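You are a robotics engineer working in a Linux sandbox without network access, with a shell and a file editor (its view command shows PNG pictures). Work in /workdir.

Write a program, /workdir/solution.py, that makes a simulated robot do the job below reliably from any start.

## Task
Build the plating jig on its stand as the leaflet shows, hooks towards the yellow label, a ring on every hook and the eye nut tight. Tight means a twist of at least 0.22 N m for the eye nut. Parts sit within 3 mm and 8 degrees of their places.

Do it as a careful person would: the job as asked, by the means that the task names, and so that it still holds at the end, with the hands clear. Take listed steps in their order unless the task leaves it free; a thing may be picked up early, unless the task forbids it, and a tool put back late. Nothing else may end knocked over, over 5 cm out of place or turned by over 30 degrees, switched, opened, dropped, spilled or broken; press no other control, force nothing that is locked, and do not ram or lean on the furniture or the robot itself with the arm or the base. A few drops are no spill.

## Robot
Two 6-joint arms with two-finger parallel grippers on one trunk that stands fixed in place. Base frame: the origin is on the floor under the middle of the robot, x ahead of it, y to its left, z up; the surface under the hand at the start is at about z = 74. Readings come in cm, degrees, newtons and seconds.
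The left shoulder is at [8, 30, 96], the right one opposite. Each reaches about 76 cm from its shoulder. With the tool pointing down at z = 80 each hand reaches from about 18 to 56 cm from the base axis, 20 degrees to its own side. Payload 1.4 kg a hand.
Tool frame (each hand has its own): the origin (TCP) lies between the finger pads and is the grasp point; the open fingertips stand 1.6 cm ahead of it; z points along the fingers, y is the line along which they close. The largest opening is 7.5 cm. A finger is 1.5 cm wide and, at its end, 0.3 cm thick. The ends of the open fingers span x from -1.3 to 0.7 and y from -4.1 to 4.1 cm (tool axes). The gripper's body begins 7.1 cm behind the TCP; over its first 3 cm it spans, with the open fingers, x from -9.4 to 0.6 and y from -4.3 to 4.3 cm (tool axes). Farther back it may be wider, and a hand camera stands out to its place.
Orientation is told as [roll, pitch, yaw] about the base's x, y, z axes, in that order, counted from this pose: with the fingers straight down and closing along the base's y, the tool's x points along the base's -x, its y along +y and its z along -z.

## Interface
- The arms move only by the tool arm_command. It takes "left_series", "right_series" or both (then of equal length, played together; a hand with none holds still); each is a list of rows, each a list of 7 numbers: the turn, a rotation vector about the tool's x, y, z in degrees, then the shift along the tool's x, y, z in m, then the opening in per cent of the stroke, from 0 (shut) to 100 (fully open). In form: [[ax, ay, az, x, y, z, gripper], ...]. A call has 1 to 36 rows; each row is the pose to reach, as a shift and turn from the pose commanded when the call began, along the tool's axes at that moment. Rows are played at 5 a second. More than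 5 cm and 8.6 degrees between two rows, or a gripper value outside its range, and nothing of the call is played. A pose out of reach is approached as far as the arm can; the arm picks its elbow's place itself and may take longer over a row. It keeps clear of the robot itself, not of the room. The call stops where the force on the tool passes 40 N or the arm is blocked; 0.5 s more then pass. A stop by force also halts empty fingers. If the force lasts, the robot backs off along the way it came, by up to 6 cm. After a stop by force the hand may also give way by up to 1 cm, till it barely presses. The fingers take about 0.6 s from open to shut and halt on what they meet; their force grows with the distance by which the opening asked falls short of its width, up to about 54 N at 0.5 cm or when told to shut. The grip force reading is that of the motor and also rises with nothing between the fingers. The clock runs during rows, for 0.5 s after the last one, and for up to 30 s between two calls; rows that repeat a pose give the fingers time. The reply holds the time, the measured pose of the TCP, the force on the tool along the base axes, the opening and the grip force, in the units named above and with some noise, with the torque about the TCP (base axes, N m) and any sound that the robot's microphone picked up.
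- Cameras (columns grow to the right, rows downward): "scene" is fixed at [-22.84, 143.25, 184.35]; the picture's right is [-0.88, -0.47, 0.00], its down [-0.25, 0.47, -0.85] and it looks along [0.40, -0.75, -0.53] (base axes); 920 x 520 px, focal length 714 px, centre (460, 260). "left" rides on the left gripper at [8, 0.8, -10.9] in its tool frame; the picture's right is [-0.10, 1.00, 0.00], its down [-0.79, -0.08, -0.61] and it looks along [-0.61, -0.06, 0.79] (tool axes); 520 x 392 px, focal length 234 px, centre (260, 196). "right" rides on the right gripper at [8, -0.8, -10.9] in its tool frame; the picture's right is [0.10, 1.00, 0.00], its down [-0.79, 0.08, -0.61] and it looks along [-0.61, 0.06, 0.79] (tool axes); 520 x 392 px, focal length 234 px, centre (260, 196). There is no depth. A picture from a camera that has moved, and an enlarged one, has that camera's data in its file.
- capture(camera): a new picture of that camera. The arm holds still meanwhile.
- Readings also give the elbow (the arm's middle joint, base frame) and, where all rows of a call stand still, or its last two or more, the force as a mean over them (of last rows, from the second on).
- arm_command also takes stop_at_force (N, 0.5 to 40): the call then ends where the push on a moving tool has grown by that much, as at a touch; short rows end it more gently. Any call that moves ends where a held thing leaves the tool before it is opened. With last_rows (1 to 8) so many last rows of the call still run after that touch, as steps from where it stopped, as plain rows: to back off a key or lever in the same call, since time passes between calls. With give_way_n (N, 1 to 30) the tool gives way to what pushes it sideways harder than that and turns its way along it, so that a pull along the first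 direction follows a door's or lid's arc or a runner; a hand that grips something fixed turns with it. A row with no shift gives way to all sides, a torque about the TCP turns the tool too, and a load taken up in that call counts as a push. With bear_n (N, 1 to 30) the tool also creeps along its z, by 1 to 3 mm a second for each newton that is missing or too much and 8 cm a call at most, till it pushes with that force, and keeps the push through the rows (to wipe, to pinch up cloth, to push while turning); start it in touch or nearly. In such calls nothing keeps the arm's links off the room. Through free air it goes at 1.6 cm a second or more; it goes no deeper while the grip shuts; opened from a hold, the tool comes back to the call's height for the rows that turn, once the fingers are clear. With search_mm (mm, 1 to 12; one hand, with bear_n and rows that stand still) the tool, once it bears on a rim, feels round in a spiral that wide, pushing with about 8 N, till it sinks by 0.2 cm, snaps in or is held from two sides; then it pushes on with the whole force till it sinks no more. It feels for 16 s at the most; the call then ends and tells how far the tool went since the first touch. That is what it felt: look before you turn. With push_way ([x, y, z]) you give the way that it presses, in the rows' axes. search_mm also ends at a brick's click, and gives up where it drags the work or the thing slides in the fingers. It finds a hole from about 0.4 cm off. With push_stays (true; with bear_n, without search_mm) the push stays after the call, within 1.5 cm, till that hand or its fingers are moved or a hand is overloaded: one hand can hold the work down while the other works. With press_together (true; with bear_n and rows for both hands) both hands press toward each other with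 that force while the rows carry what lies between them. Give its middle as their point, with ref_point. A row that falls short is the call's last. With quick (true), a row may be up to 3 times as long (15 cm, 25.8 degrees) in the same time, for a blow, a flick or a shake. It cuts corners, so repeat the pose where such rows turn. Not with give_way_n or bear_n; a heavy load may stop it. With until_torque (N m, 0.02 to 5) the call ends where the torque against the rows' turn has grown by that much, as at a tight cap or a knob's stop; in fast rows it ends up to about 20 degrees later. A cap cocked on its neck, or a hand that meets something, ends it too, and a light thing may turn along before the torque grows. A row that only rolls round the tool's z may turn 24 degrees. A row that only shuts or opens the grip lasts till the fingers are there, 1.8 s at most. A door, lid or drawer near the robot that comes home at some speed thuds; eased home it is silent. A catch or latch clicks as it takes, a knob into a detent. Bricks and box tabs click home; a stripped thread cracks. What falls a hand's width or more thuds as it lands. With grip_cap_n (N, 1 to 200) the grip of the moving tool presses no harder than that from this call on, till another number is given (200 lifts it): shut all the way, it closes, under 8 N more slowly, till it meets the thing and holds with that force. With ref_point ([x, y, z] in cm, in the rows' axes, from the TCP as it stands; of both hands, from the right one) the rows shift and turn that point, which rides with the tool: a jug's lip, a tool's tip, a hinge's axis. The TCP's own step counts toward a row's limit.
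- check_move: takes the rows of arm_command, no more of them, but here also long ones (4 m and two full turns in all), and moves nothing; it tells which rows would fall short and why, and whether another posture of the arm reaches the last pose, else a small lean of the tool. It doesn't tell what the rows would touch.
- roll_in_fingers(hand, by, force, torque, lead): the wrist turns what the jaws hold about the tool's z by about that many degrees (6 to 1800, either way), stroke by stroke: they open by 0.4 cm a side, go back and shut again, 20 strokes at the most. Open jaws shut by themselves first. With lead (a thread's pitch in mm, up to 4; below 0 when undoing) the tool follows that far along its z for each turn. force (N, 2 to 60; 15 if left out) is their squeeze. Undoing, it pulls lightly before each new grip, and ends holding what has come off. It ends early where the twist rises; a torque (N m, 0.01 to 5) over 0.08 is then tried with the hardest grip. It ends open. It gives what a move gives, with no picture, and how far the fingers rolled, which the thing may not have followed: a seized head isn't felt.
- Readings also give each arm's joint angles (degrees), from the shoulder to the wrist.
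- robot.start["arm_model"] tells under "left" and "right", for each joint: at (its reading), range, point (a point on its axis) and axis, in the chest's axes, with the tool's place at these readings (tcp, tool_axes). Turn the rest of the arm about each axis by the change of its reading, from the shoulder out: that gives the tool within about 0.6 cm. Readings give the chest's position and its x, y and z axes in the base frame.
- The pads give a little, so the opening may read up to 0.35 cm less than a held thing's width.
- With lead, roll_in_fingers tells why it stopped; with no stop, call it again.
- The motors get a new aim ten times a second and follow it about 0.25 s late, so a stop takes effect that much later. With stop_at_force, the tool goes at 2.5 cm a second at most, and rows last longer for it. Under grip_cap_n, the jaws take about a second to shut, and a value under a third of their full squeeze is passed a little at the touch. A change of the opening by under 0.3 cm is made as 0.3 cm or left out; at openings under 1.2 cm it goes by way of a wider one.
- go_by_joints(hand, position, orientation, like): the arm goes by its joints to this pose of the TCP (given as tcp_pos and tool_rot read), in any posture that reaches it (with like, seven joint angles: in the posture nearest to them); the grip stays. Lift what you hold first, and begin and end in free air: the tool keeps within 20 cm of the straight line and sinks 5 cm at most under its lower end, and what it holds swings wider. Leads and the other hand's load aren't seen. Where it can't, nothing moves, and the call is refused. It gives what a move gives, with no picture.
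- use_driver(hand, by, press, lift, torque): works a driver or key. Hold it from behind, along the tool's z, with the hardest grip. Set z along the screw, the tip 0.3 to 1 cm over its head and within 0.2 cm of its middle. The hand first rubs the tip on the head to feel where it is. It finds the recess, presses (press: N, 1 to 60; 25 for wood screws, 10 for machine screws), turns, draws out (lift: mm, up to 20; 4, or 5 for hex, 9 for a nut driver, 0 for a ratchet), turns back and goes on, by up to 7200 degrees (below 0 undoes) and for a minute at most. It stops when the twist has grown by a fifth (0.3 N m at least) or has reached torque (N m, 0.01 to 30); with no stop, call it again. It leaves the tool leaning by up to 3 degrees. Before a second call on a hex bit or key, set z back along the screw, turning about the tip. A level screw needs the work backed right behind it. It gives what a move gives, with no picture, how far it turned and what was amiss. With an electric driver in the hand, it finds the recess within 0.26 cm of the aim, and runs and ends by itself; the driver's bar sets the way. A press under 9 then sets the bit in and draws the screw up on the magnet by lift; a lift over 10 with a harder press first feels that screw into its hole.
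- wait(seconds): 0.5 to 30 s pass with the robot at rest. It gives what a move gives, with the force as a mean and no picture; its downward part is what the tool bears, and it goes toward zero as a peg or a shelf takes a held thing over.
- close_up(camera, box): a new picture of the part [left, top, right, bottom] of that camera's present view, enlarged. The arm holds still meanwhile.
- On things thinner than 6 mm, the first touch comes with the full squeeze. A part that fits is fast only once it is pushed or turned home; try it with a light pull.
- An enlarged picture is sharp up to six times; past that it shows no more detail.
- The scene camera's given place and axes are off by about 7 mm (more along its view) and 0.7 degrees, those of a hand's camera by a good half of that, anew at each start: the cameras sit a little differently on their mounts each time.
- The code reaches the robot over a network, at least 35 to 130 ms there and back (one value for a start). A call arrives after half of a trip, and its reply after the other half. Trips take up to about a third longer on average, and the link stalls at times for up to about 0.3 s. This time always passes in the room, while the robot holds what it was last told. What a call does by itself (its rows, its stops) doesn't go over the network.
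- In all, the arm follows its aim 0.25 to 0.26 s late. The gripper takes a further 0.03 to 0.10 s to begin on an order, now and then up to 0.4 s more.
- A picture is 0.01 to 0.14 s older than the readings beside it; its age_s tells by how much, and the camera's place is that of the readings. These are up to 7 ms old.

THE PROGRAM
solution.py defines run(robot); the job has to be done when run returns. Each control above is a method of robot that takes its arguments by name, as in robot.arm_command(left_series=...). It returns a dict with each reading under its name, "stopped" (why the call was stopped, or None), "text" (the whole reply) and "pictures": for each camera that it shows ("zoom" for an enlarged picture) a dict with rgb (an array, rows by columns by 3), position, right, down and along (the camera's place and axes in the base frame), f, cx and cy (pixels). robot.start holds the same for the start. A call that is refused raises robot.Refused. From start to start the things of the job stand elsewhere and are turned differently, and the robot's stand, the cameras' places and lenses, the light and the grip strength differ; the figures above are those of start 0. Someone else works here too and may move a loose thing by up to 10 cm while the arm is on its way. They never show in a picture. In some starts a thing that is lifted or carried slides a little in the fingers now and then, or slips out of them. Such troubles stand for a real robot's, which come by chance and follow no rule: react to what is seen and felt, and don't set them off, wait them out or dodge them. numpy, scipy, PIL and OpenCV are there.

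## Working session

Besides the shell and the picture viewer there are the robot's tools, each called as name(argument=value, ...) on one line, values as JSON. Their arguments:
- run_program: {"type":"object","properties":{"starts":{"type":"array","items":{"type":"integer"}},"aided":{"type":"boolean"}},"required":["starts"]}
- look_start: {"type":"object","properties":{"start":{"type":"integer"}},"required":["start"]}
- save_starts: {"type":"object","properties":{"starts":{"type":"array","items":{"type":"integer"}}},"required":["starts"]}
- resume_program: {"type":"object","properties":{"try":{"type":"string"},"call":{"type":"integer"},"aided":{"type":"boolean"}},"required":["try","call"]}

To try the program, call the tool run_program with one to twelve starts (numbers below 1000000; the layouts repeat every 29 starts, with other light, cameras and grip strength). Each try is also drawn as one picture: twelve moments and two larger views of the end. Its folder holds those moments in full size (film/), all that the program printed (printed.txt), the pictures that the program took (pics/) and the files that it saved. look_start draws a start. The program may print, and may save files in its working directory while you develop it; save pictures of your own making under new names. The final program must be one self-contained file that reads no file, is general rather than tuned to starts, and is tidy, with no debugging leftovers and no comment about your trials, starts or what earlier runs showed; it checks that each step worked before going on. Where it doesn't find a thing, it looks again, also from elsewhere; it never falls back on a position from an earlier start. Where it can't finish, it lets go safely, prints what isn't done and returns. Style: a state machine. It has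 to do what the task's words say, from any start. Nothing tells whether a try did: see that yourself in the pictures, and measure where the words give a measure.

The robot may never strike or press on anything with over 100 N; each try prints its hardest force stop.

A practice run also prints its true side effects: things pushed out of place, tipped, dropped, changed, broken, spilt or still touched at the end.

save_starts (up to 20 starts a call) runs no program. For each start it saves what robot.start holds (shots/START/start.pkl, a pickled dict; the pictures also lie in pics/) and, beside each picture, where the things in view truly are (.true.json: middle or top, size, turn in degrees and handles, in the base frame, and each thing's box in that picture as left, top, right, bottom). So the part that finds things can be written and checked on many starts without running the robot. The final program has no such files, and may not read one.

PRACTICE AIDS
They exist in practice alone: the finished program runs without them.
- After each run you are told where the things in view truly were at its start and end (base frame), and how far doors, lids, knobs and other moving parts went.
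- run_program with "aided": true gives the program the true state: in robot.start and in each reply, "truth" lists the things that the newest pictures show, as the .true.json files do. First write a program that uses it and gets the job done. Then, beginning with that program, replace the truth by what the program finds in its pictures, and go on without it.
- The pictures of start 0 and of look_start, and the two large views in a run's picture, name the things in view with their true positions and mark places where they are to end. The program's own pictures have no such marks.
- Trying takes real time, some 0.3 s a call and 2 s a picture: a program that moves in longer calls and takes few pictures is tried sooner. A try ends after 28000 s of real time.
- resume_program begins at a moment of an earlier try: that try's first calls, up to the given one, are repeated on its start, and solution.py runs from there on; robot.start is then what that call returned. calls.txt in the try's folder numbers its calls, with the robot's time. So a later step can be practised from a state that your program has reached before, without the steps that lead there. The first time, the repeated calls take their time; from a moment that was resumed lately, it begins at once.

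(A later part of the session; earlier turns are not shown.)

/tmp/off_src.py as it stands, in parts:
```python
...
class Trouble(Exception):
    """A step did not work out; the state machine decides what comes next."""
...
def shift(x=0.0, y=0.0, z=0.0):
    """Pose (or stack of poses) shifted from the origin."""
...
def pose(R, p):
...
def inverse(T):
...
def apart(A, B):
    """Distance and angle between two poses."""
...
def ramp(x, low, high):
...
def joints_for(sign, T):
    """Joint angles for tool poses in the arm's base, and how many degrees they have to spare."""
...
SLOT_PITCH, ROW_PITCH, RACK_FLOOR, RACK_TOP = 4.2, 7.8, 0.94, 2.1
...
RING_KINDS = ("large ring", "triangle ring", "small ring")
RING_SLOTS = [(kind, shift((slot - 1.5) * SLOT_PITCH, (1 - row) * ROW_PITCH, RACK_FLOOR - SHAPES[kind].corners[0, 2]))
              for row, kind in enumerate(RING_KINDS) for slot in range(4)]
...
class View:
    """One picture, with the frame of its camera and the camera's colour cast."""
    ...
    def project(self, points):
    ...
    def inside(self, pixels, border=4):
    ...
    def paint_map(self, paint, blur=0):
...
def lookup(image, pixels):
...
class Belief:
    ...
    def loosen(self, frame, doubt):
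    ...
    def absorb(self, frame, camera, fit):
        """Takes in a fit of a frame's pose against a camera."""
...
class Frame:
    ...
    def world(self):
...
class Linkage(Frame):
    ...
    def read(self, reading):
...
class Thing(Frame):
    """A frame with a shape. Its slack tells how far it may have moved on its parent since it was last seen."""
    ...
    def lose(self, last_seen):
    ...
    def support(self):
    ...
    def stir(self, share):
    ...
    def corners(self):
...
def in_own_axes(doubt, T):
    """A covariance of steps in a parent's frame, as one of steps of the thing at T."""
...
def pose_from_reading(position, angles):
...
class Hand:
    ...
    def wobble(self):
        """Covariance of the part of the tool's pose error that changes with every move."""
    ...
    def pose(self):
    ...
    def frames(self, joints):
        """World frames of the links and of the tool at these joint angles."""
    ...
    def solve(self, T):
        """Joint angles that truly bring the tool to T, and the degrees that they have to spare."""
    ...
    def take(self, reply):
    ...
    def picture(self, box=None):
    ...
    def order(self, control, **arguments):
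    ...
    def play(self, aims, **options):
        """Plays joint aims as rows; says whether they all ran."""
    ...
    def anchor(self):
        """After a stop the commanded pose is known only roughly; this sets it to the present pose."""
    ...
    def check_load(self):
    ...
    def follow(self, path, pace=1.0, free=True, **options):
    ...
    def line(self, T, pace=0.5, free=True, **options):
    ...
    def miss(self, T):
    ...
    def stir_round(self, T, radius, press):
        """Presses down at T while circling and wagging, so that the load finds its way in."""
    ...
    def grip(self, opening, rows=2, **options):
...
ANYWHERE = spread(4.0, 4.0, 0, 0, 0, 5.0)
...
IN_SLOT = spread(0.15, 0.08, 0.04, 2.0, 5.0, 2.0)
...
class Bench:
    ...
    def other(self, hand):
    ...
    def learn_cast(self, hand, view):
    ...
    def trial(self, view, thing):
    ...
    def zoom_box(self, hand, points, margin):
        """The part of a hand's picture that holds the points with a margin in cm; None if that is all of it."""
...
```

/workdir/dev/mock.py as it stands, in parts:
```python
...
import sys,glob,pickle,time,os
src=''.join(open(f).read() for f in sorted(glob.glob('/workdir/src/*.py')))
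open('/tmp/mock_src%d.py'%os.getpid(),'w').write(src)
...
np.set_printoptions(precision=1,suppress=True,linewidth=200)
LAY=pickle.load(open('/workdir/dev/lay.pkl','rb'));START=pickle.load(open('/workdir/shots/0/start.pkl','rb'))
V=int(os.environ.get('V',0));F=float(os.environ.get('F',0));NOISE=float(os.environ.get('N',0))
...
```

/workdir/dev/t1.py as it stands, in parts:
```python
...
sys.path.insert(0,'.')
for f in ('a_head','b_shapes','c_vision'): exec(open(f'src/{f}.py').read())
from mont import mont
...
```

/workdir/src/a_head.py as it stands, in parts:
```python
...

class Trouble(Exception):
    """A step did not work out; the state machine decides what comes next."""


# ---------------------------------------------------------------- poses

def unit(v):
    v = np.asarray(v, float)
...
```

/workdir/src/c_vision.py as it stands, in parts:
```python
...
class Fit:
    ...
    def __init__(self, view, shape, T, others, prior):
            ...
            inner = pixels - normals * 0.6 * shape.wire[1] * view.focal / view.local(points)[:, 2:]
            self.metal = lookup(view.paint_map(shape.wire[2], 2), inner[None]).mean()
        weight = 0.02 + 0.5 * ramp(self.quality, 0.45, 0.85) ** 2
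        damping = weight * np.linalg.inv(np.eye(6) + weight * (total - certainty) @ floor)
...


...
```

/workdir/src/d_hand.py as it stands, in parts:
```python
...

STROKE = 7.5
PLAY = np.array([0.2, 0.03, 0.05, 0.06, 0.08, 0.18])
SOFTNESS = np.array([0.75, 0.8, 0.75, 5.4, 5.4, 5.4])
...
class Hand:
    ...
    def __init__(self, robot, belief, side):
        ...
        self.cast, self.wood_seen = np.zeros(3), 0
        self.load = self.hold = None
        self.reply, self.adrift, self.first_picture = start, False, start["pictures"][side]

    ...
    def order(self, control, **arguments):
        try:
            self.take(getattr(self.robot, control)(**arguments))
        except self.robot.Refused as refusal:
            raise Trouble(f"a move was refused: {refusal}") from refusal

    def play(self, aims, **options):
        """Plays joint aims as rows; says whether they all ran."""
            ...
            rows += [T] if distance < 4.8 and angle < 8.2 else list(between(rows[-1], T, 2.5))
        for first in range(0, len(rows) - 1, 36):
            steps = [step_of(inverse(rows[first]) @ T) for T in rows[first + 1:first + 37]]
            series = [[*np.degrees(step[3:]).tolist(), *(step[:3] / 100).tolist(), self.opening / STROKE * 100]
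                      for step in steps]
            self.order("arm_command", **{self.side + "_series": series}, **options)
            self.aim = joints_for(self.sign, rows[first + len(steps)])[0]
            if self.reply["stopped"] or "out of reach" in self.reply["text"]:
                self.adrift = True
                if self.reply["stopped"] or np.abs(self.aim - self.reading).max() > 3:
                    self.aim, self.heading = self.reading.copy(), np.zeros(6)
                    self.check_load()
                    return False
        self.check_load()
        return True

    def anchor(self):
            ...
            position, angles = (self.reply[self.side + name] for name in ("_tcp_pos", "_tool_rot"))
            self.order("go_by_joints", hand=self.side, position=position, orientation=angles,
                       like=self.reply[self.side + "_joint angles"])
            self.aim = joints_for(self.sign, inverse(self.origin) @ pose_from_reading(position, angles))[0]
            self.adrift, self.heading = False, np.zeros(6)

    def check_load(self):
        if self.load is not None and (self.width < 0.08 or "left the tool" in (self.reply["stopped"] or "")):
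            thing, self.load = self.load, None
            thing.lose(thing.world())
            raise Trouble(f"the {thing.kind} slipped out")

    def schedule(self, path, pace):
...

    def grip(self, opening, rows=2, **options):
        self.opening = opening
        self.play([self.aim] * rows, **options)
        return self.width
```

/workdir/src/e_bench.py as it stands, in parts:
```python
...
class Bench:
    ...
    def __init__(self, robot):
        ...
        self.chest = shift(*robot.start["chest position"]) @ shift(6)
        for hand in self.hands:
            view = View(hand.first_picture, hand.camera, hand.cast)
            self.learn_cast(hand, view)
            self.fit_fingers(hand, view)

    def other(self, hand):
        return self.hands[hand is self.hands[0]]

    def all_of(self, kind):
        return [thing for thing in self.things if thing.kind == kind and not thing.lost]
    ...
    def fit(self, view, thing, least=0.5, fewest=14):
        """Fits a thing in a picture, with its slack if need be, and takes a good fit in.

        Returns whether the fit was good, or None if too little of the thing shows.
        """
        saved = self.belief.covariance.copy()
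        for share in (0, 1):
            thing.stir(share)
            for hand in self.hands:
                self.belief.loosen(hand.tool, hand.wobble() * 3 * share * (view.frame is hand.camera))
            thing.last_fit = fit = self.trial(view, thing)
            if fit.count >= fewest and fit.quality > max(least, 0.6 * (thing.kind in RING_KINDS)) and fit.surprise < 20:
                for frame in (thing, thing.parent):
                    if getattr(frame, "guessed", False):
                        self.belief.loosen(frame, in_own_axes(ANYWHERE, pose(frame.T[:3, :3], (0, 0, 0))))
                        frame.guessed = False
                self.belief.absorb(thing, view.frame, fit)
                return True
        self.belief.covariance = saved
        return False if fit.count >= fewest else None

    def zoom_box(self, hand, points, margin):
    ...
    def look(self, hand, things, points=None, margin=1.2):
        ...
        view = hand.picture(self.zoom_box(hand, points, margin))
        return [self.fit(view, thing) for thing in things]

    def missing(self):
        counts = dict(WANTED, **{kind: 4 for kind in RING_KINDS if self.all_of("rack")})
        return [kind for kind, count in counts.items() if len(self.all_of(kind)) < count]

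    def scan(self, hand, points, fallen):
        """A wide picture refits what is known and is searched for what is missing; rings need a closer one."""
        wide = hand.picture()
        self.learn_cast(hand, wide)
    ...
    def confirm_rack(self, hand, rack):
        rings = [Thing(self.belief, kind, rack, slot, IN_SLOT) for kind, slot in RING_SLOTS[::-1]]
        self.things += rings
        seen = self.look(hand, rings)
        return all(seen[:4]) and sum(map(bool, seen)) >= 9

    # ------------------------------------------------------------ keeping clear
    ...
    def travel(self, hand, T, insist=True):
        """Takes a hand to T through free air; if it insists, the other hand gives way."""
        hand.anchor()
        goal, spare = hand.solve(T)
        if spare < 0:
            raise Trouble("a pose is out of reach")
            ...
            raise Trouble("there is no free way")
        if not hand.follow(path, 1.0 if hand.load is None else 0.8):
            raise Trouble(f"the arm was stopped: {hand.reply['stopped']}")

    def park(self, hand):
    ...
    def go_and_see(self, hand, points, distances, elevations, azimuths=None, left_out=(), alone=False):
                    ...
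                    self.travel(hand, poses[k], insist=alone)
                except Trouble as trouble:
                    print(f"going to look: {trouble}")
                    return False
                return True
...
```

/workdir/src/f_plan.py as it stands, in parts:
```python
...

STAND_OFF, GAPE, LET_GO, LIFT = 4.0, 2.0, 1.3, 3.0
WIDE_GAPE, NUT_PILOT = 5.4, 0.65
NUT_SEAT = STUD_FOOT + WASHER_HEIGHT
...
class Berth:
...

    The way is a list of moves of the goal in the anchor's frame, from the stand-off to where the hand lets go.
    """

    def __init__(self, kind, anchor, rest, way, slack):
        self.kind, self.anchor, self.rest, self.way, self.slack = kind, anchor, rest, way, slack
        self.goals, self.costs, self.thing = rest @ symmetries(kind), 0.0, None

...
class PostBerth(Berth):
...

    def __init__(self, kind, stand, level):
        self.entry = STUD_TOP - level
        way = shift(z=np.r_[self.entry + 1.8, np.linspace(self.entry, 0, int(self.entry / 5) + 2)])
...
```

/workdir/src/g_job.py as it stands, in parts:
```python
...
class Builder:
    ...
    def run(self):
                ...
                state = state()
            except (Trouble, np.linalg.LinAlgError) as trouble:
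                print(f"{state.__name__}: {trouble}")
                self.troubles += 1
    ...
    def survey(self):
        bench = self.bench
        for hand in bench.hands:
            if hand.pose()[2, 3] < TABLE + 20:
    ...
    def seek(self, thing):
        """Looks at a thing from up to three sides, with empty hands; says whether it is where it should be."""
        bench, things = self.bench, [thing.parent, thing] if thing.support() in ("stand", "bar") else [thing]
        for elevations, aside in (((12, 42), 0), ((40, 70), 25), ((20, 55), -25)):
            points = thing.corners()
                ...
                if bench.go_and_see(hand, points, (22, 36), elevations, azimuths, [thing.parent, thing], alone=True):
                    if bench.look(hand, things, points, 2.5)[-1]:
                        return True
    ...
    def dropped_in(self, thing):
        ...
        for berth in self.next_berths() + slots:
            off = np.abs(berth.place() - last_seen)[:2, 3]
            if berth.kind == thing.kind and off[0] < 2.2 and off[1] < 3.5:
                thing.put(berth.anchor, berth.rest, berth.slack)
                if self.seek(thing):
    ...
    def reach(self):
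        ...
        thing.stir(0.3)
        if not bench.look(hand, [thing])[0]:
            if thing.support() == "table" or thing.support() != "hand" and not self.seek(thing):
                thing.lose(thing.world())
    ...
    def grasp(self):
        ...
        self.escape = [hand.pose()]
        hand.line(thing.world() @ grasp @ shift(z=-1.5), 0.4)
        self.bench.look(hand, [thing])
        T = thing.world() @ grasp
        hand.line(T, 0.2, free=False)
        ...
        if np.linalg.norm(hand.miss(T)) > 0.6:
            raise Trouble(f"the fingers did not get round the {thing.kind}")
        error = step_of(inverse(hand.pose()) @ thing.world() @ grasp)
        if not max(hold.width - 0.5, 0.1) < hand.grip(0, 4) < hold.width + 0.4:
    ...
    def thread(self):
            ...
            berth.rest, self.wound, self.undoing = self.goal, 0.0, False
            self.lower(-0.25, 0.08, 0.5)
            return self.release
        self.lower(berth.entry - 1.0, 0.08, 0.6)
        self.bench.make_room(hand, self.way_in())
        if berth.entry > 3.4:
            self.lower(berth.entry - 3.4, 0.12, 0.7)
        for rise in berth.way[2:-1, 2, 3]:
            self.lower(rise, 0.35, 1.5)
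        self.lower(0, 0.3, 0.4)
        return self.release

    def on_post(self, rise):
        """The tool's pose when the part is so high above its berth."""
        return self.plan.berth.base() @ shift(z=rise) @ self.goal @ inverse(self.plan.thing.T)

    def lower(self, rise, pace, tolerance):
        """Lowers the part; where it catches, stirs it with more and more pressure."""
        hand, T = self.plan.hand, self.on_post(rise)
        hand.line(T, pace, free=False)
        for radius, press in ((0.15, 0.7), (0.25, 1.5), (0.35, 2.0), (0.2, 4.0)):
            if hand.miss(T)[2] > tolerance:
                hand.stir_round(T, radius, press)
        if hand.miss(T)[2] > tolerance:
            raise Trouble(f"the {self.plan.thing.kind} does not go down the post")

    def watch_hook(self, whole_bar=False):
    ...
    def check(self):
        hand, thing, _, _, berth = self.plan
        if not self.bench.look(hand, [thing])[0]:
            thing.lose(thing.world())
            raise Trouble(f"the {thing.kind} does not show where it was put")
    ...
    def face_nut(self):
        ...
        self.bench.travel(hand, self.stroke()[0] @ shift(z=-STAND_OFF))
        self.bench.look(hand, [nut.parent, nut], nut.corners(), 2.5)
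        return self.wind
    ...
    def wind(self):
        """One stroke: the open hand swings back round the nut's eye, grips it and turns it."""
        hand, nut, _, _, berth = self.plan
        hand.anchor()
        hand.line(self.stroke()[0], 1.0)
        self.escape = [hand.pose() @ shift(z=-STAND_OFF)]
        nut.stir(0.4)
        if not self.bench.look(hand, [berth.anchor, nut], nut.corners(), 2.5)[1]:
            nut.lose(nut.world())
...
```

```bash
cd /workdir; sed -n 1,140p runs/020_start107/log.txt | cut -c1-170
```

```text
[0s c0] == survey cpu 1
[2s c1]   mv l 7 at [ 31.67  29.92 102.32] miss [-0.05 -0.13  0.1 ] 0.2 F [0.2, 0.2, -1.9] w 7.49
[5s c2]   mv l 10 at [ 18.88  37.4  104.31] miss [ 0.03 -0.03  0.05] 0.6 F [-1.2, -0.5, 2.3] w 7.49
[7s c3]   mv r 7 at [ 31.78 -29.98 102.46] miss [0.05 0.04 0.17] 0.5 F [0.4, -0.3, -2.0] w 7.49
[10s c4]   mv r 10 at [ 18.68 -37.65 104.2 ] miss [-0.16 -0.24 -0.06] 1.5 F [1.6, 1.5, 1.7] w 7.49
[14s c5]   mv l 13 at [ 33.45  26.54 102.07] miss [-0.06  0.   -0.07] 0.2 F [-3.2, 1.1, -1.4] w 7.49
[14s c6]   p1 l f234 stand ok q0.90 n91 s2 [-0.4  -1.14 -0.53 -2.93  1.84 -2.04]
[14s c7]   p2 l f1168 tube ok q0.98 n90 s6 [ 1.64 -1.87  0.16  0.09 -0.25 -0.4 ]
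[14s c8]   p3 l f1168 tube ok q0.99 n82 s2 [ 0.39  0.19  0.08  0.13 -0.21  1.43]
[14s c9]   p4 l f810 bar ok q0.69 n206 s1 [-0.15 -0.01  0.02 -0.25 -0.16  0.16]
[14s c10]   p5 l f1159 nut NO q0.19 n83 s2 [  0.42  -0.69   0.05   0.18  -0.09 -27.37]
[14s c11]   p6 l f1159 nut NO q0.23 n79 s0 [ 0.1  -0.65  0.    0.04 -0.06  0.26]
[14s c12]   p7 l f1159 nut NO q0.27 n84 s4 [ -0.13   2.23  -0.07   0.17  -0.55 -11.7 ]
[14s c13]   p8 l f1168 nut NO q0.32 n91 s1 [  0.25  -0.98   0.08   0.05  -0.15 -21.99]
[14s c14]   p9 l f1159 nut NO q0.23 n56 s1 [ 0.9  -0.17  0.18 -0.16 -0.35 -3.92]
[14s c15]   p10 l f1159 washer ok q0.95 n61 s0 [ 0.14  0.78  0.01 -0.01 -0.   -2.07]
[14s c16]   p11 l f234 stand ok q0.92 n92 s1 [-0.01  0.   -0.04  0.14  0.15  0.12]
[14s c16]   p11 l f234 bar ok q1.00 n49 s0 [-0.01  0.07  0.    0.    0.   -0.02]
[14s c17]   p12 l f1159 nut NO q0.19 n83 s2 [  0.42  -0.71  -0.     0.16  -0.06 -28.95]
[14s c18]   p13 l f1159 nut NO q0.24 n83 s5 [ -0.12   2.09  -0.13   0.19  -0.71 -10.34]
[14s c19]   p14 l f1159 nut NO q0.14 n80 s3 [ -0.56   1.73  -0.18   0.21   0.4  -18.87]
[14s c20]   p15 l f1168 nut NO q0.37 n86 s3 [  0.24  -1.17  -0.13  -0.03   0.65 -17.47]
[14s c21]   p16 l f1159 nut NO q0.25 n57 s1 [  0.93  -0.25   0.09  -0.13  -0.29 -12.88]
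[22s c22]   mv l 12 at [37.09 44.54 98.29] miss [ 0.    0.   -0.16] 0.1 F [-4.1, -2.8, -1.5] w 7.49
[22s c23]   p17 l f234 stand ok q0.76 n83 s7 [ 0.89  0.05 -1.32  1.25  0.61  0.  ]
[22s c23]   p17 l f234 bar ok q0.79 n52 s6 [-0.31  0.34  0.12 -0.16 -0.24  0.21]
[22s c24]   p18 l f1168 tube ok q0.97 n94 s4 [ 0.66  0.29  0.11 -0.3   0.14  1.58]
[22s c25]   p19 l f512 bar ok q0.97 n187 s1 [-0.15  0.07  0.1  -0.05  0.01 -0.18]
[22s c26]   p20 l f234 stand ok q0.75 n81 s1 [ 0.08 -0.08 -0.11  0.1   0.06  0.02]
[22s c26]   p20 l f234 bar ok q0.77 n52 s1 [ 0.01 -0.    0.03 -0.01 -0.09 -0.03]
[22s c26]   p20 l f234 bar ok q0.80 n86 s1 [ 0.03  0.    0.07 -0.01  0.01  0.03]
[22s c27]   p21 l f1053 bar ok q0.92 n145 s1 [ 0.2  -1.01  0.02  0.   -0.02 -2.37]
[22s c28]   p22 l f1168 nut NO q0.28 n143 s22 [ 0.15 -0.05  0.41  0.39 -2.56  0.59]
[28s c29]   mv l 13 at [42.95 25.05 97.58] miss [ 0.03 -0.08 -0.03] 0.2 F [4.7, -0.2, 1.0] w 7.49
[28s c30]   p23 l f234 stand ok q0.83 n117 s2 [ 0.42  0.22 -0.01  0.11 -0.19  0.11]
[28s c30]   p23 l f234 bar ok q0.99 n68 s0 [ 0.09 -0.05 -0.02 -0.05 -0.07  0.05]
[28s c31]   p24 l f1159 nut NO q0.39 n99 s19 [-0.16 -3.68 -1.    0.71 -0.36 23.56]
[34s c33]   mv l 13 at [ 18.14  37.73 104.26] miss [-0.04 -0.08 -0.1 ] 0.3 F [1.4, 0.7, 2.0] w 7.49
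[38s c34]   mv r 15 at [ 33.74 -20.89 102.37] miss [ 0.12  0.09 -0.06] 0.3 F [-3.1, -2.1, -2.6] w 7.49
[38s c35]   p26 r f234 stand ok q0.97 n62 s3 [ 0.11  2.72 -0.7   2.32  1.21 -0.24]
[38s c35]   p26 r f234 leaflet ok q0.98 n88 s3 [-0.54 -0.12  0.99  0.03 -1.13 -1.  ]
[38s c36]   p27 r f1168 nut ok q0.97 n75 s7 [-0.33 -0.3   1.39 -0.94  0.68  5.28]
[38s c36] == choose cpu 10
[38s c36] stand [59.73 13.65 73.92  0.04  0.25 -0.35] 
[38s c36] tube [40.95  4.4  77.01  0.04 -0.09 58.69] 
[38s c36] tube [46.01  2.45 77.01  0.07 -0.14 44.19] 
[38s c36] bar [60.07 28.63 74.01 -0.23 -0.07 90.27] 
[38s c36] washer [ 38.44  18.25  74.25  -0.    -0.01 -69.62] 
[38s c36] tube [ 47.25  45.15  77.01  -0.09   0.17 123.81] 
[38s c36] bar [37.87 41.01 74.02 -0.07 -0.02 10.84] 
[38s c36] bar [77.13 48.43 74.   -0.   -0.   24.84] 
[38s c36] rack [ 52.44 -16.58  74.01  -0.02  -0.03  -1.44] 
[38s c36] leaflet [69.68 -8.34 74.45  0.73 -0.13 -8.42] 
[38s c36] nut [ 37.55 -29.87  74.    -0.08   0.04 101.32] 
[38s c36] left [-0.47  0.25  0.43 -0.67  0.79 -4.07] [ 5.69 29.9  96.03  0.47 -0.93  0.2 ] lag [-0.24  0.17 -0.15  0.06 -0.22 -0.22  1.04  0.98  1.08  1.07  0.94  0.97] c
[38s c36] right [-0.46 -0.26 -0.05 -0.65  1.52 -1.81] [  5.79 -30.41  95.73   0.07  -0.25  -0.2 ] lag [-0.   -0.04 -0.    0.11  0.03 -0.05  0.98  0.91  0.92  1.03  0.98  
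[38s c36]   plan left tube [40.95  4.4  77.01] z [ 0.41 -0.74 -0.53] cost 0.00 w 2.8 to [59.75 13.65 78.52]
[38s c36] == reach cpu 11
[44s c37]   mv l 18 at [39.02  8.04 81.04] miss [ 0.07 -0.01 -0.07] 0.3 F [0.9, 0.7, 2.1] w 4.81
[44s c38]   p28 l f710 tube ok q0.99 n150 s5 [-0.03  0.19  0.39  0.19 -0.88  0.46]
[44s c38] == grasp cpu 11
[46s c39]   mv l 4 at [39.9   6.28 79.92] miss [-0.08  0.04  0.09] 0.2 F [-3.1, 1.9, 2.2] w 4.81
[46s c40]   p29 l f626 tube ok q0.92 n147 s1 [ 0.14  0.04  0.05  0.07 -0.22  0.1 ]
[48s c41]   mv l 5 at [40.75  5.17 79.03] miss [0.1  0.05 0.01] 0.2 F [-2.1, 1.9, 2.4] w 4.81
[49s c42]   grip (0, 4) 2.68 54.0
[51s c43]   mv l 6 at [40.72  5.03 81.92] miss [-0.09 -0.05 -0.15] 0.3 F [-0.4, 1.5, -3.1] w 2.68
[51s c44]   p30 l f570 tube ok q0.96 n112 s0 [-0.   -0.01  0.01 -0.04 -0.07 -0.15]
[51s c44] == bring cpu 11
[58s c45]   mv l 22 at [ 59.23  13.69 107.02] miss [-0.03 -0.03  0.06] 0.4 F [-6.0, 2.1, -3.2] w 2.68
[58s c45] == thread cpu 13
[61s c46]   mv r 10 at [ 47.29  -1.41 110.52] miss [ 0.09 -0.14  0.22] 0.3 F [-4.8, -3.2, -3.4] w 7.49
[61s c47]   p31 l f619 stand ok q0.74 n72 s6 [ 0.22  0.9   0.19  0.31 -0.02  0.43]
[61s c47]   p31 l f619 tube ok q1.00 n70 s0 [-0.01  0.   -0.   -0.01  0.07 -0.01]
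[61s c48]   p32 r f1159 stand ok q0.87 n78 s5 [ 2.21 -1.14  0.88 -0.67 -1.73 -0.58]
[61s c48]   p32 r f1159 tube ok q1.00 n70 s6 [ 0.08 -0.36  0.03  0.15 -0.03 -0.36]
[63s c49]   mv l 7 at [ 59.17  13.96 105.8 ] miss [ 0.   -0.02  0.  ] 0.3 F [5.2, -2.6, 1.8] w 2.68
[63s c50]   p33 l f632 stand ok q0.75 n65 s2 [ 0.05 -0.05  0.09 -0.23 -0.02 -0.35]
[63s c50]   p33 l f632 tube ok q1.00 n93 s0 [-0.01  0.   -0.   -0.01  0.04 -0.  ]
[63s c51]   p34 r f1168 stand ok q0.88 n68 s1 [ 0.06  0.09 -0.11 -0.07  0.02  0.04]
[63s c51]   p34 r f1168 tube ok q0.98 n85 s7 [ 0.02 -0.04 -0.1   0.21 -0.19 -0.12]
[66s c52]   mv l 10 at [ 59.17  14.14 104.22] miss [ 0.01  0.02 -0.02] 0.5 F [5.4, -3.0, 2.1] w 2.68
[71s c53]   mv r 18 at [ 19.09 -38.18 104.52] miss [-0.01 -0.02  0.02] 0.2 F [1.3, 0.3, 1.8] w 7.49
[74s c54]   mv l 9 at [ 59.18  14.06 101.7 ] miss [ 0.03 -0.04 -0.11] 0.2 F [0.0, 1.0, 2.1] w 2.68
[75s c55]   mv l 4 at [ 59.18  14.11 100.2 ] miss [ 0.03  0.04 -0.06] 0.4 F [-0.8, 0.9, 2.1] w 2.68
[77s c56]   mv l 7 at [59.17 14.18 95.44] miss [0.04 0.1  0.09] 0.6 F [0.2, -0.2, 2.0] w 2.68
[79s c57]   mv l 7 at [59.17 14.19 90.68] miss [0.07 0.12 0.27] 0.6 F [-0.3, 0.4, 1.8] w 2.68
[82s c58]   mv l 7 at [59.17 14.22 85.55] miss [0.08 0.17 0.07] 0.6 F [-0.1, 1.1, 2.8] w 2.68
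[84s c59]   mv l 8 at [59.15 14.29 80.76] miss [0.09 0.24 0.2 ] 0.7 F [0.2, 1.5, 2.9] w 2.68
[84s c59] == release cpu 13
[85s c60]   grip (4.1, 3) 4.08 0.1
[88s c61]   mv l 8 at [55.77 14.15 82.87] miss [ 0.01 -0.12 -0.  ] 0.4 F [3.6, -0.5, -2.7] w 4.08
[88s c61] == check cpu 13
[88s c62]   p35 l f710 tube ok q0.92 n149 s3 [0.12 0.25 0.33 0.05 0.09 0.11]
[88s c62] == choose cpu 13
[88s c62]   plan left bar [38.12 41.26 74.02] z [ 0.75  0.14 -0.64] cost 0.20 w 2.8 to [59.87 14.08 81.53]
[88s c62] == reach cpu 13
[92s c63]   mv l 13 at [33.07 40.55 78.33] miss [-0.04  0.12 -0.17] 0.2 F [3.5, 0.1, -2.3] w 4.78
[92s c64]   p36 l f280 bar ok q0.91 n151 s5 [ 0.18  0.44  0.24  0.86 -0.17 -0.34]
[92s c64] == grasp cpu 13
[94s c65]   mv l 6 at [34.99 40.86 76.83] miss [-0.05  0.07  0.05] 0.1 F [-0.6, -0.3, 2.0] w 4.78
[94s c66]   p37 l f234 bar ok q0.86 n138 s1 [-0.07  0.04 -0.1   0.1   0.14 -0.1 ]
[96s c67]   mv l 6 at [36.29 41.06 76.05] miss [0.19 0.07 0.29] 0.9 F [-2.7, 0.5, 3.5] w 4.78
[98s c68]   mv l 9 at [36.   40.92 75.71] miss [-0.1  -0.05 -0.05] 0.2 F [-5.8, 0.3, 8.0] w 4.78
[100s c69]   grip (0, 4) 2.76 54.0
[102s c70]   mv l 8 at [36.11 40.94 78.77] miss [-0.01 -0.04  0.07] 0.3 F [-1.0, 0.1, -4.9] w 2.76
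[102s c71]   p38 l f234 bar ok q0.84 n141 s4 [ 0.06 -0.04  0.01 -0.71  1.87 -1.18]
[102s c71] == bring cpu 14
[109s c72]   mv l 24 at [ 57.53  14.08 103.37] miss [-0.1  -0.04 -0.19] 0.5 F [-5.6, 2.4, -4.6] w 2.76
[109s c72] == thread cpu 14
[113s c73]   mv r 18 at [ 48.63  -2.23 107.98] miss [ 0.12 -0.04  0.01] 0.3 F [-5.2, -2.2, -2.6] w 7.49
[113s c74]   p39 l f757 stand ok q0.88 n65 s0 [ 0.05  0.18 -0.    0.05  0.    0.12]
[113s c74]   p39 l f757 bar ok q0.63 n275 s8 [-0.02  0.01  0.01  0.2   3.93  0.04]
[113s c75]   p40 r f1159 stand ok q0.96 n71 s2 [ 0.24  0.22  0.33 -0.02 -0.55  0.11]
[113s c75]   p40 r f1159 bar ok q0.57 n311 s2 [ 0.23 -0.35  0.02  0.44 -5.47  2.77]
[116s c76]   mv l 6 at [ 57.55  14.1  102.17] miss [ 0.05 -0.05 -0.11] 0.2 F [-0.1, -1.4, 0.5] w 2.76
[116s c77]   p41 l f759 stand ok q0.78 n67 s4 [ 0.24 -0.21  0.08 -0.3  -0.14 -0.42]
[116s c77]   p41 l f759 bar ok q0.62 n277 s5 [-0.02 -0.04 -0.13 -0.26  1.32 -0.8 ]
[116s c78]   p42 r f1159 stand ok q0.94 n53 s12 [-0.52  0.1   0.08  0.08  0.26  0.03]
[116s c78]   p42 r f1159 bar ok q0.78 n339 s10 [-0.02 -0.17 -0.02  0.08  0.08  0.3 ]
[118s c79]   mv l 5 at [ 57.22  14.14 102.54] miss [-0.07  0.07  0.13] 0.2 F [6.0, -1.1, 0.3] w 2.76
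[118s c80]   p43 l f769 stand ok q0.86 n65 s2 [ 0.15 -0.02  0.12 -0.12 -0.15 -0.14]
[118s c80]   p43 l f769 bar ok q0.65 n273 s1 [-0.01  0.   -0.01  0.05  0.16 -0.04]
[118s c81]   p44 r f1159 stand ok q0.95 n60 s0 [-0.01  0.02 -0.01  0.    0.05 -0.17]
[118s c81]   p44 r f1159 bar ok q0.79 n341 s6 [ 0.09 -0.06 -0.05  0.07 -0.08  0.1 ]
[122s c82]   mv l 9 at [ 57.28  13.89 101.12] miss [-0.01 -0.17  0.28] 0.6 F [5.7, -1.4, 0.0] w 2.76
[124s c83]   mv l 9 at [57.27 14.   98.44] miss [-0.01 -0.06  0.01] 0.1 F [0.4, 1.0, 0.1] w 2.76
[126s c84]   mv l 4 at [57.27 14.03 97.13] miss [-0.01 -0.02 -0.02] 0.1 F [0.5, -0.1, -0.4] w 2.76
[128s c85]   mv l 7 at [57.31 14.08 92.51] miss [0.05 0.02 0.  ] 0.2 F [1.8, 0.8, 0.6] w 2.76
[130s c86]   mv l 7 at [57.24 14.06 87.74] miss [-0.    0.01 -0.1 ] 0.1 F [0.2, 0.1, -0.2] w 2.76
[132s c87]   mv l 7 at [57.23 14.1  83.23] miss [0.   0.04 0.05] 0.2 F [0.5, -0.6, 0.4] w 2.76
[132s c87] == release cpu 16
[134s c88]   grip (4.1, 3) 4.16 0.0
[136s c89]   mv l 8 at [54.06 14.12 85.74] miss [-0.05 -0.05 -0.01] 0.1 F [3.7, -0.8, -1.3] w 4.16
[136s c89] == check cpu 16
[136s c90]   p45 l f289 bar ok q0.88 n146 s2 [ 0.26  0.01  0.12  0.03 -0.41 -1.44]
[136s c90] == choose cpu 16
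[136s c90]   plan right large ring [54.82 -8.56 77.33] z [ 0.25  0.32 -0.91] cost 0.49 w 0.49 to [56.79  2.14 79.99]
[136s c90] == reach cpu 20
[143s c91]   mv r 11 at [ 53.14 -12.39  83.11] miss [-0.28 -0.1  -0.15] 0.4 F [-1.5, 0.6, 1.0] w 2.44
[143s c92]   p46 r f840 large ring ok q0.74 n119 s1 [ 0.33  0.02  0.04 -0.1  -0.69 -0.47]
```

```bash
cd /workdir; cat > /tmp/e1.py <<'EOF'
import sys;sys.path.insert(0,'/workdir/dev');from ed import sub
sub('c_vision',"            self.metal = lookup(view.paint_map(shape.wire[2], 2), inner[None]).mean()\n",
 "            self.quality *= ramp(lookup(view.paint_map(shape.wire[2], 2), inner[None]).mean(), 0.1, 0.3)\n")
sub('a_head','''class Trouble(Exception):
    """A step did not work out; the state machine decides what comes next."""
''','''class Trouble(Exception):
    """A step did not work out; the state machine decides what comes next."""


class Slip(Trouble):
    """A held part has left the fingers."""
''')
# --- fit
sub('e_bench','''        """Fits a thing in a picture, with its slack if need be, and takes a good fit in.

        Returns whether the fit was good, or None if too little of the thing shows.
        """
        saved = self.belief.covariance.copy()
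        for share in (0, 1):
            thing.stir(share)
            for hand in self.hands:
                self.belief.loosen(hand.tool, hand.wobble() * 3 * share * (view.frame is hand.camera))
            thing.last_fit = fit = self.trial(view, thing)
            if fit.count >= fewest and fit.quality > max(least, 0.6 * (thing.kind in RING_KINDS)) and fit.surprise < 20:
                for frame in (thing, thing.parent):
                    if getattr(frame, "guessed", False):
                        self.belief.loosen(frame, in_own_axes(ANYWHERE, pose(frame.T[:3, :3], (0, 0, 0))))
                        frame.guessed = False
                self.belief.absorb(thing, view.frame, fit)
                return True
        self.belief.covariance = saved
        return False if fit.count >= fewest else None
''','''        """Fits a thing in a picture, with more and more of its slack if need be, and takes the best fit in.

        Returns whether that fit was good, or None if too little of the thing shows.
        """
        saved, tries = self.belief.covariance, []
        for share in (0, 1) if thing.guessed else (0, 1, 2.5):
            self.belief.covariance = saved.copy()
            thing.stir(share)
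            for hand in self.hands:
                self.belief.loosen(hand.tool, hand.wobble() * 3 * share ** 2 * (view.frame is hand.camera))
            fit = self.trial(view, thing)
            merit = (fit.quality - 0.04 * share) * (fit.count >= fewest and fit.surprise < 20)
            tries.append((merit, fit, self.belief.covariance))
            if merit > 0.74 or fit.count < fewest / 2:
                break
        merit, fit, self.belief.covariance = max(tries, key=lambda each: each[0])
        thing.last_fit = fit
        if merit < max(least, 0.58 * (thing.kind in RING_KINDS)):
            self.belief.covariance = saved
            return False if fit.count >= fewest else None
        if thing.guessed:
            self.belief.loosen(thing, in_own_axes(ANYWHERE, pose(thing.T[:3, :3], (0, 0, 0))))
            thing.guessed = False
        self.belief.absorb(thing, view.frame, fit)
        return True
''')
sub('e_bench','''        return [self.fit(view, thing) for thing in things]

''','''        return [self.fit(view, thing) for thing in things]

    def look_at(self, hand, thing):
        """Looks at a thing together with what it rests on; says whether it was there."""
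        if isinstance(thing.parent, Thing):
            return self.look(hand, [thing.parent, thing], thing.corners(), 2.5)[1]
        return self.look(hand, [thing])[0]

''')
sub('e_bench','''        rings = [Thing(self.belief, kind, rack, slot, IN_SLOT) for kind, slot in RING_SLOTS[::-1]]
        self.things += rings
        seen = self.look(hand, rings)
        return all(seen[:4]) and sum(map(bool, seen)) >= 9
''','''        """The rack's slots look alike, so it is also fitted whole slots away from the guess."""
        view = hand.picture(self.zoom_box(hand, rack.corners(), 3.0))
        self.things += [Thing(self.belief, kind, rack, slot, IN_SLOT) for kind, slot in RING_SLOTS]
        options = []
        for rack.T in rack.T @ shift(np.array([0, -1, 1]) * SLOT_PITCH):
            options.append((self.trial(view, rack).quality, rack.T))
        rack.T = max(options, key=lambda option: option[0])[1]
        return view.inside(view.project(rack.corners())).mean() > 0.7 and self.fit(view, rack, 0.72, 300)
''')
# --- hands
sub('d_hand','''        self.load = self.hold = None
''','''        self.load = self.hold = self.partner = None
''')
sub('d_hand','''        try:
            self.take(getattr(self.robot, control)(**arguments))
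        except self.robot.Refused as refusal:
            raise Trouble(f"a move was refused: {refusal}") from refusal
''','''        """Calls the robot; a stop makes the measured poses the aims of both arms. Says whether there was none."""
        try:
            reply = getattr(self.robot, control)(**arguments)
        except self.robot.Refused as refusal:
            raise Trouble(f"a move was refused: {refusal}") from refusal
        for hand in (self, self.partner):
            hand.take(reply)
            if reply["stopped"]:
                hand.lose_aim()
        return not reply["stopped"]

    def lose_aim(self):
        self.aim, self.heading, self.adrift = self.reading.copy(), np.zeros(6), True
''')
sub('d_hand','''        for first in range(0, len(rows) - 1, 36):
''','''        ran = True
        for first in range(0, len(rows) - 1, 36):
''')
sub('d_hand','''            self.order("arm_command", **{self.side + "_series": series}, **options)
            self.aim = joints_for(self.sign, rows[first + len(steps)])[0]
            if self.reply["stopped"] or "out of reach" in self.reply["text"]:
                self.adrift = True
                if self.reply["stopped"] or np.abs(self.aim - self.reading).max() > 3:
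                    self.aim, self.heading = self.reading.copy(), np.zeros(6)
                    self.check_load()
                    return False
        self.check_load()
        return True
''','''            ran = self.order("arm_command", **{self.side + "_series": series}, **options)
            self.aim, fell_short = joints_for(self.sign, rows[first + len(steps)])[0], "out of reach" in self.reply["text"]
            self.adrift |= fell_short
            if not ran or fell_short and np.abs(self.aim - self.reading).max() > 3:
                self.lose_aim()
                ran = False
                break
        for hand in (self, self.partner):
            hand.check_load()
        return ran
''')
sub('d_hand','''            self.order("go_by_joints", hand=self.side, position=position, orientation=angles,
                       like=self.reply[self.side + "_joint angles"])
            self.aim = joints_for(self.sign, inverse(self.origin) @ pose_from_reading(position, angles))[0]
            self.adrift, self.heading = False, np.zeros(6)
''','''            if self.order("go_by_joints", hand=self.side, position=position, orientation=angles,
                          like=self.reply[self.side + "_joint angles"]):
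                self.aim = joints_for(self.sign, inverse(self.origin) @ pose_from_reading(position, angles))[0]
                self.adrift, self.heading = False, np.zeros(6)
''')
sub('d_hand','''        if self.load is not None and (self.width < 0.08 or "left the tool" in (self.reply["stopped"] or "")):
            thing, self.load = self.load, None
            thing.lose(thing.world())
            raise Trouble(f"the {thing.kind} slipped out")
''','''        left_the_tool = f"({self.side} hand): the held thing left" in (self.reply["stopped"] or "")
        if self.load is not None and (self.width < 0.08 or left_the_tool):
            thing, self.load = self.load, None
            thing.lose(thing.world())
            self.grip(self.hold.width + LET_GO, 3)
            raise Slip(f"the {thing.kind} slipped out")
''')
sub('d_hand','''    def grip(self, opening, rows=2, **options):
        self.opening = opening
        self.play([self.aim] * rows, **options)
''','''    def grip(self, opening, rows=2, squeeze=FULL_SQUEEZE):
        self.opening = opening
        self.play([self.aim] * rows, grip_cap_n=squeeze)
''')
sub('d_hand','STROKE = 7.5\n','STROKE, GAPE, LET_GO = 7.5, 2.0, 1.3\nFULL_SQUEEZE, LOOSE_SQUEEZE = 200, 10\n')
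sub('f_plan','STAND_OFF, GAPE, LET_GO, LIFT = 4.0, 2.0, 1.3, 3.0\n','STAND_OFF, LIFT = 4.0, 3.0\n')
sub('e_bench','''        for hand in self.hands:
            view = View(hand.first_picture, hand.camera, hand.cast)
            self.learn_cast(hand, view)
''','''        for hand, hand.partner in zip(self.hands, self.hands[::-1]):
            view = View(hand.first_picture, hand.camera, hand.cast)
            self.learn_cast(hand, view)
''')
sub('e_bench','''    def other(self, hand):
        return self.hands[hand is self.hands[0]]

''','')
import re
for f in ('e_bench','f_plan','g_job'):
    p='/workdir/src/'+f+'.py';s=open(p).read()
    s=re.sub(r'(?:self\.bench|bench|self)\.other\(([a-z_.]+)\)',r'\1.partner',s);open(p,'w').write(s)
sub('e_bench','''        if not hand.follow(path, 1.0 if hand.load is None else 0.8):
            raise Trouble(f"the arm was stopped: {hand.reply['stopped']}")
''','''        for way in (path, path[-1:]):
            hand.anchor()
            if not hand.follow(way, 1.0 if hand.load is None else 0.8):
                raise Trouble(f"the arm did not get there: {hand.reply['stopped'] or 'out of its reach'}")
            distance, angle = apart(hand.pose(), hand.frames(goal)[-1])
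            hand.adrift |= distance > 0.6 or angle > 1.8
            if not hand.adrift:
                break
''')
sub('e_bench','''        hand.anchor()
        goal, spare = hand.solve(T)
''','''        goal, spare = hand.solve(T)
''')
sub('e_bench','''                except Trouble as trouble:
                    print(f"going to look: {trouble}")
''','''                except Slip:
                    raise
                except Trouble as trouble:
                    print(f"going to look: {trouble}")
''')
sub('g_job','''            raise Trouble(f"the fingers did not get round the {thing.kind}")
''','''            hand.adrift = True
            raise Trouble(f"the fingers did not get round the {thing.kind}")
''')
sub('g_job','''            except (Trouble, np.linalg.LinAlgError) as trouble:
''','''            except (Trouble, ArithmeticError, LookupError, ValueError) as trouble:
''')
# --- look_at
sub('g_job','''        bench, things = self.bench, [thing.parent, thing] if thing.support() in ("stand", "bar") else [thing]
''','''        bench = self.bench
''')
sub('g_job','bench.look(hand, things, points, 2.5)[-1]','bench.look_at(hand, thing)')
sub('g_job','''        if not bench.look(hand, [thing])[0]:
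            if thing.support() ==''','''        if not bench.look_at(hand, thing):
            if thing.support() ==''')
sub('g_job','''        hand.line(thing.world() @ grasp @ shift(z=-1.5), 0.4)
        self.bench.look(hand, [thing])
''','''        hand.line(thing.world() @ grasp @ shift(z=-1.5), 0.4)
        self.bench.look_at(hand, thing)
''')
sub('g_job','''        if not self.bench.look(hand, [thing])[0]:
            thing.lose''','''        if not (self.bench.look_at(hand, thing) or self.seek(thing)):
            thing.lose''')
sub('g_job','self.bench.look(hand, [nut.parent, nut], nut.corners(), 2.5)','self.bench.look_at(hand, nut)')
sub('g_job','self.bench.look(hand, [berth.anchor, nut], nut.corners(), 2.5)[1]','self.bench.look_at(hand, nut)')
sub('g_job','''        hand, nut, _, _, berth = self.plan
        hand.anchor()
''','''        hand, nut = self.plan.hand, self.plan.thing
        hand.anchor()
''')
# --- thread
sub('g_job','''            self.lower(-0.25, 0.08, 0.5)
            return self.release
        self.lower(berth.entry - 1.0, 0.08, 0.6)
        self.bench.make_room(hand, self.way_in())
        if berth.entry > 3.4:
            self.lower(berth.entry - 3.4, 0.12, 0.7)
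        for rise in berth.way[2:-1, 2, 3]:
            self.lower(rise, 0.35, 1.5)
        self.lower(0, 0.3, 0.4)
        return self.release
''','''            self.lower(-0.25, 0.08, 0.5)
            return self.release
        self.lower(berth.entry - 1.0, 0.08, 0.6)
        return self.slide

    def slide(self):
        """Takes the part past the post's shoulder and down to its berth."""
        hand, berth = self.plan.hand, self.plan.berth
        self.bench.make_room(hand, self.way_in())
        stages = [(berth.entry - 3.4, 0.12, 0.7)] * int(berth.entry > 3.5)
        stages += [(rise, 0.35, 1.5) for rise in berth.way[2:-1, 2, 3]] + [(0, 0.3, 0.4)]
        for stage in stages:
            if not self.lower(*stage):
                break
        return self.release
''')
sub('g_job','''        """Lowers the part; where it catches, stirs it with more and more pressure."""
        hand, T = self.plan.hand, self.on_post(rise)
        hand.line(T, pace, free=False)
        for radius, press in ((0.15, 0.7), (0.25, 1.5), (0.35, 2.0), (0.2, 4.0)):
            if hand.miss(T)[2] > tolerance:
                hand.stir_round(T, radius, press)
        if hand.miss(T)[2] > tolerance:
            raise Trouble(f"the {self.plan.thing.kind} does not go down the post")
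''','''        """Lowers the part and says whether it got there; where it catches, stirs it with more and more pressure.

        A part that jams below the post's shoulder is held loosely, so that it can straighten itself.
        """
        hand, T = self.plan.hand, self.on_post(rise)
        hand.line(T, pace, free=False)
        for radius, press in ((0.15, 0.7), (0.25, 1.5), (0.35, 2.0), (0.2, 4.0), (0, 0)):
            if hand.miss(T)[2] < tolerance:
                return True
            threaded = hand.miss(self.on_post(self.plan.berth.entry - 3.0))[2] < 0
            if radius:
                hand.grip(0, 1, LOOSE_SQUEEZE if threaded else FULL_SQUEEZE)
                hand.stir_round(T, radius, press)
        if not threaded:
            raise Trouble(f"the {self.plan.thing.kind} does not go down the post")
        return False
''')
sub('g_job','''            off = np.abs(berth.place() - last_seen)[:2, 3]
            if berth.kind == thing.kind and off[0] < 2.2 and off[1] < 3.5:
''','''            if berth.kind == thing.kind and np.all(np.abs(berth.place() - last_seen)[:2, 3] < berth.catchment):
''')
sub('f_plan','''    def __init__(self, kind, anchor, rest, way, slack):
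''','''    catchment = (2.2, 3.5)

    def __init__(self, kind, anchor, rest, way, slack):
''')
sub('f_plan','''    def __init__(self, kind, stand, level):
''','''    catchment = (10.0, 10.0)

    def __init__(self, kind, stand, level):
''')
sub('f_plan','''    The way is a list of moves of the goal in the anchor's frame, from the stand-off to where the hand lets go.
''','''    The way is a list of moves of the goal in the anchor's frame, from the stand-off to where the hand lets go.
    A part that is lost within the catchment, along x and y, may have dropped into the berth.
''')
EOF
python /tmp/e1.py; grep -n "other" src/*.py | grep -v "others\|other hand\|the other" | head -20; grep -n "guessed" src/*.py
```

```text
src/b_shapes.py:49:            creases = [(np.delete(corners, k), [face, other])
src/b_shapes.py:52:                       if other > face and hull.equations[face, :3] @ hull.equations[other, :3] < 0.9999]
src/c_vision.py:146:        hits = first_hits(view, probes, other, place)
src/c_vision.py:150:        alike = np.isfinite(hits[count:]) & (paints[:, None] == other.paints) & (other.paints != "wood")
src/c_vision.py:225:        nearest[near] = np.minimum(nearest[near], first_hits(view, grid[near], other, place).min(1))
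src/c_vision.py:360:        """How the errors move a frame against another, about the origin, and the covariance of that."""
src/e_bench.py:324:        """Whether a thing at T would stand in another."""
src/f_plan.py:23:    """By the hub from the hooks' side, to build with; by the hub otherwise, to turn; by an arm or hook, to drag."""
src/f_plan.py:148:    With a whim above zero the holds are rated partly by chance, so that a step that failed is tried another way.
src/g_job.py:262:        other = hand.partner
src/g_job.py:263:        placed = self.bench.go_and_see(other, points, (22, 36), elevations, azimuths, [berth.anchor, thing])
src/g_job.py:264:        return [other, hand] if placed else [hand]
src/c_vision.py:448:        self.lost = self.sought = self.guessed = self.propped = False
src/e_bench.py:234:        for share in (0, 1) if thing.guessed else (0, 1, 2.5):
src/e_bench.py:249:        if thing.guessed:
src/e_bench.py:251:            thing.guessed = False
src/e_bench.py:299:        """Accepts a guessed thing if its outline fits, also in an enlarged picture, and if it has room."""
src/e_bench.py:316:        thing.guessed, thing.propped = True, propped
```

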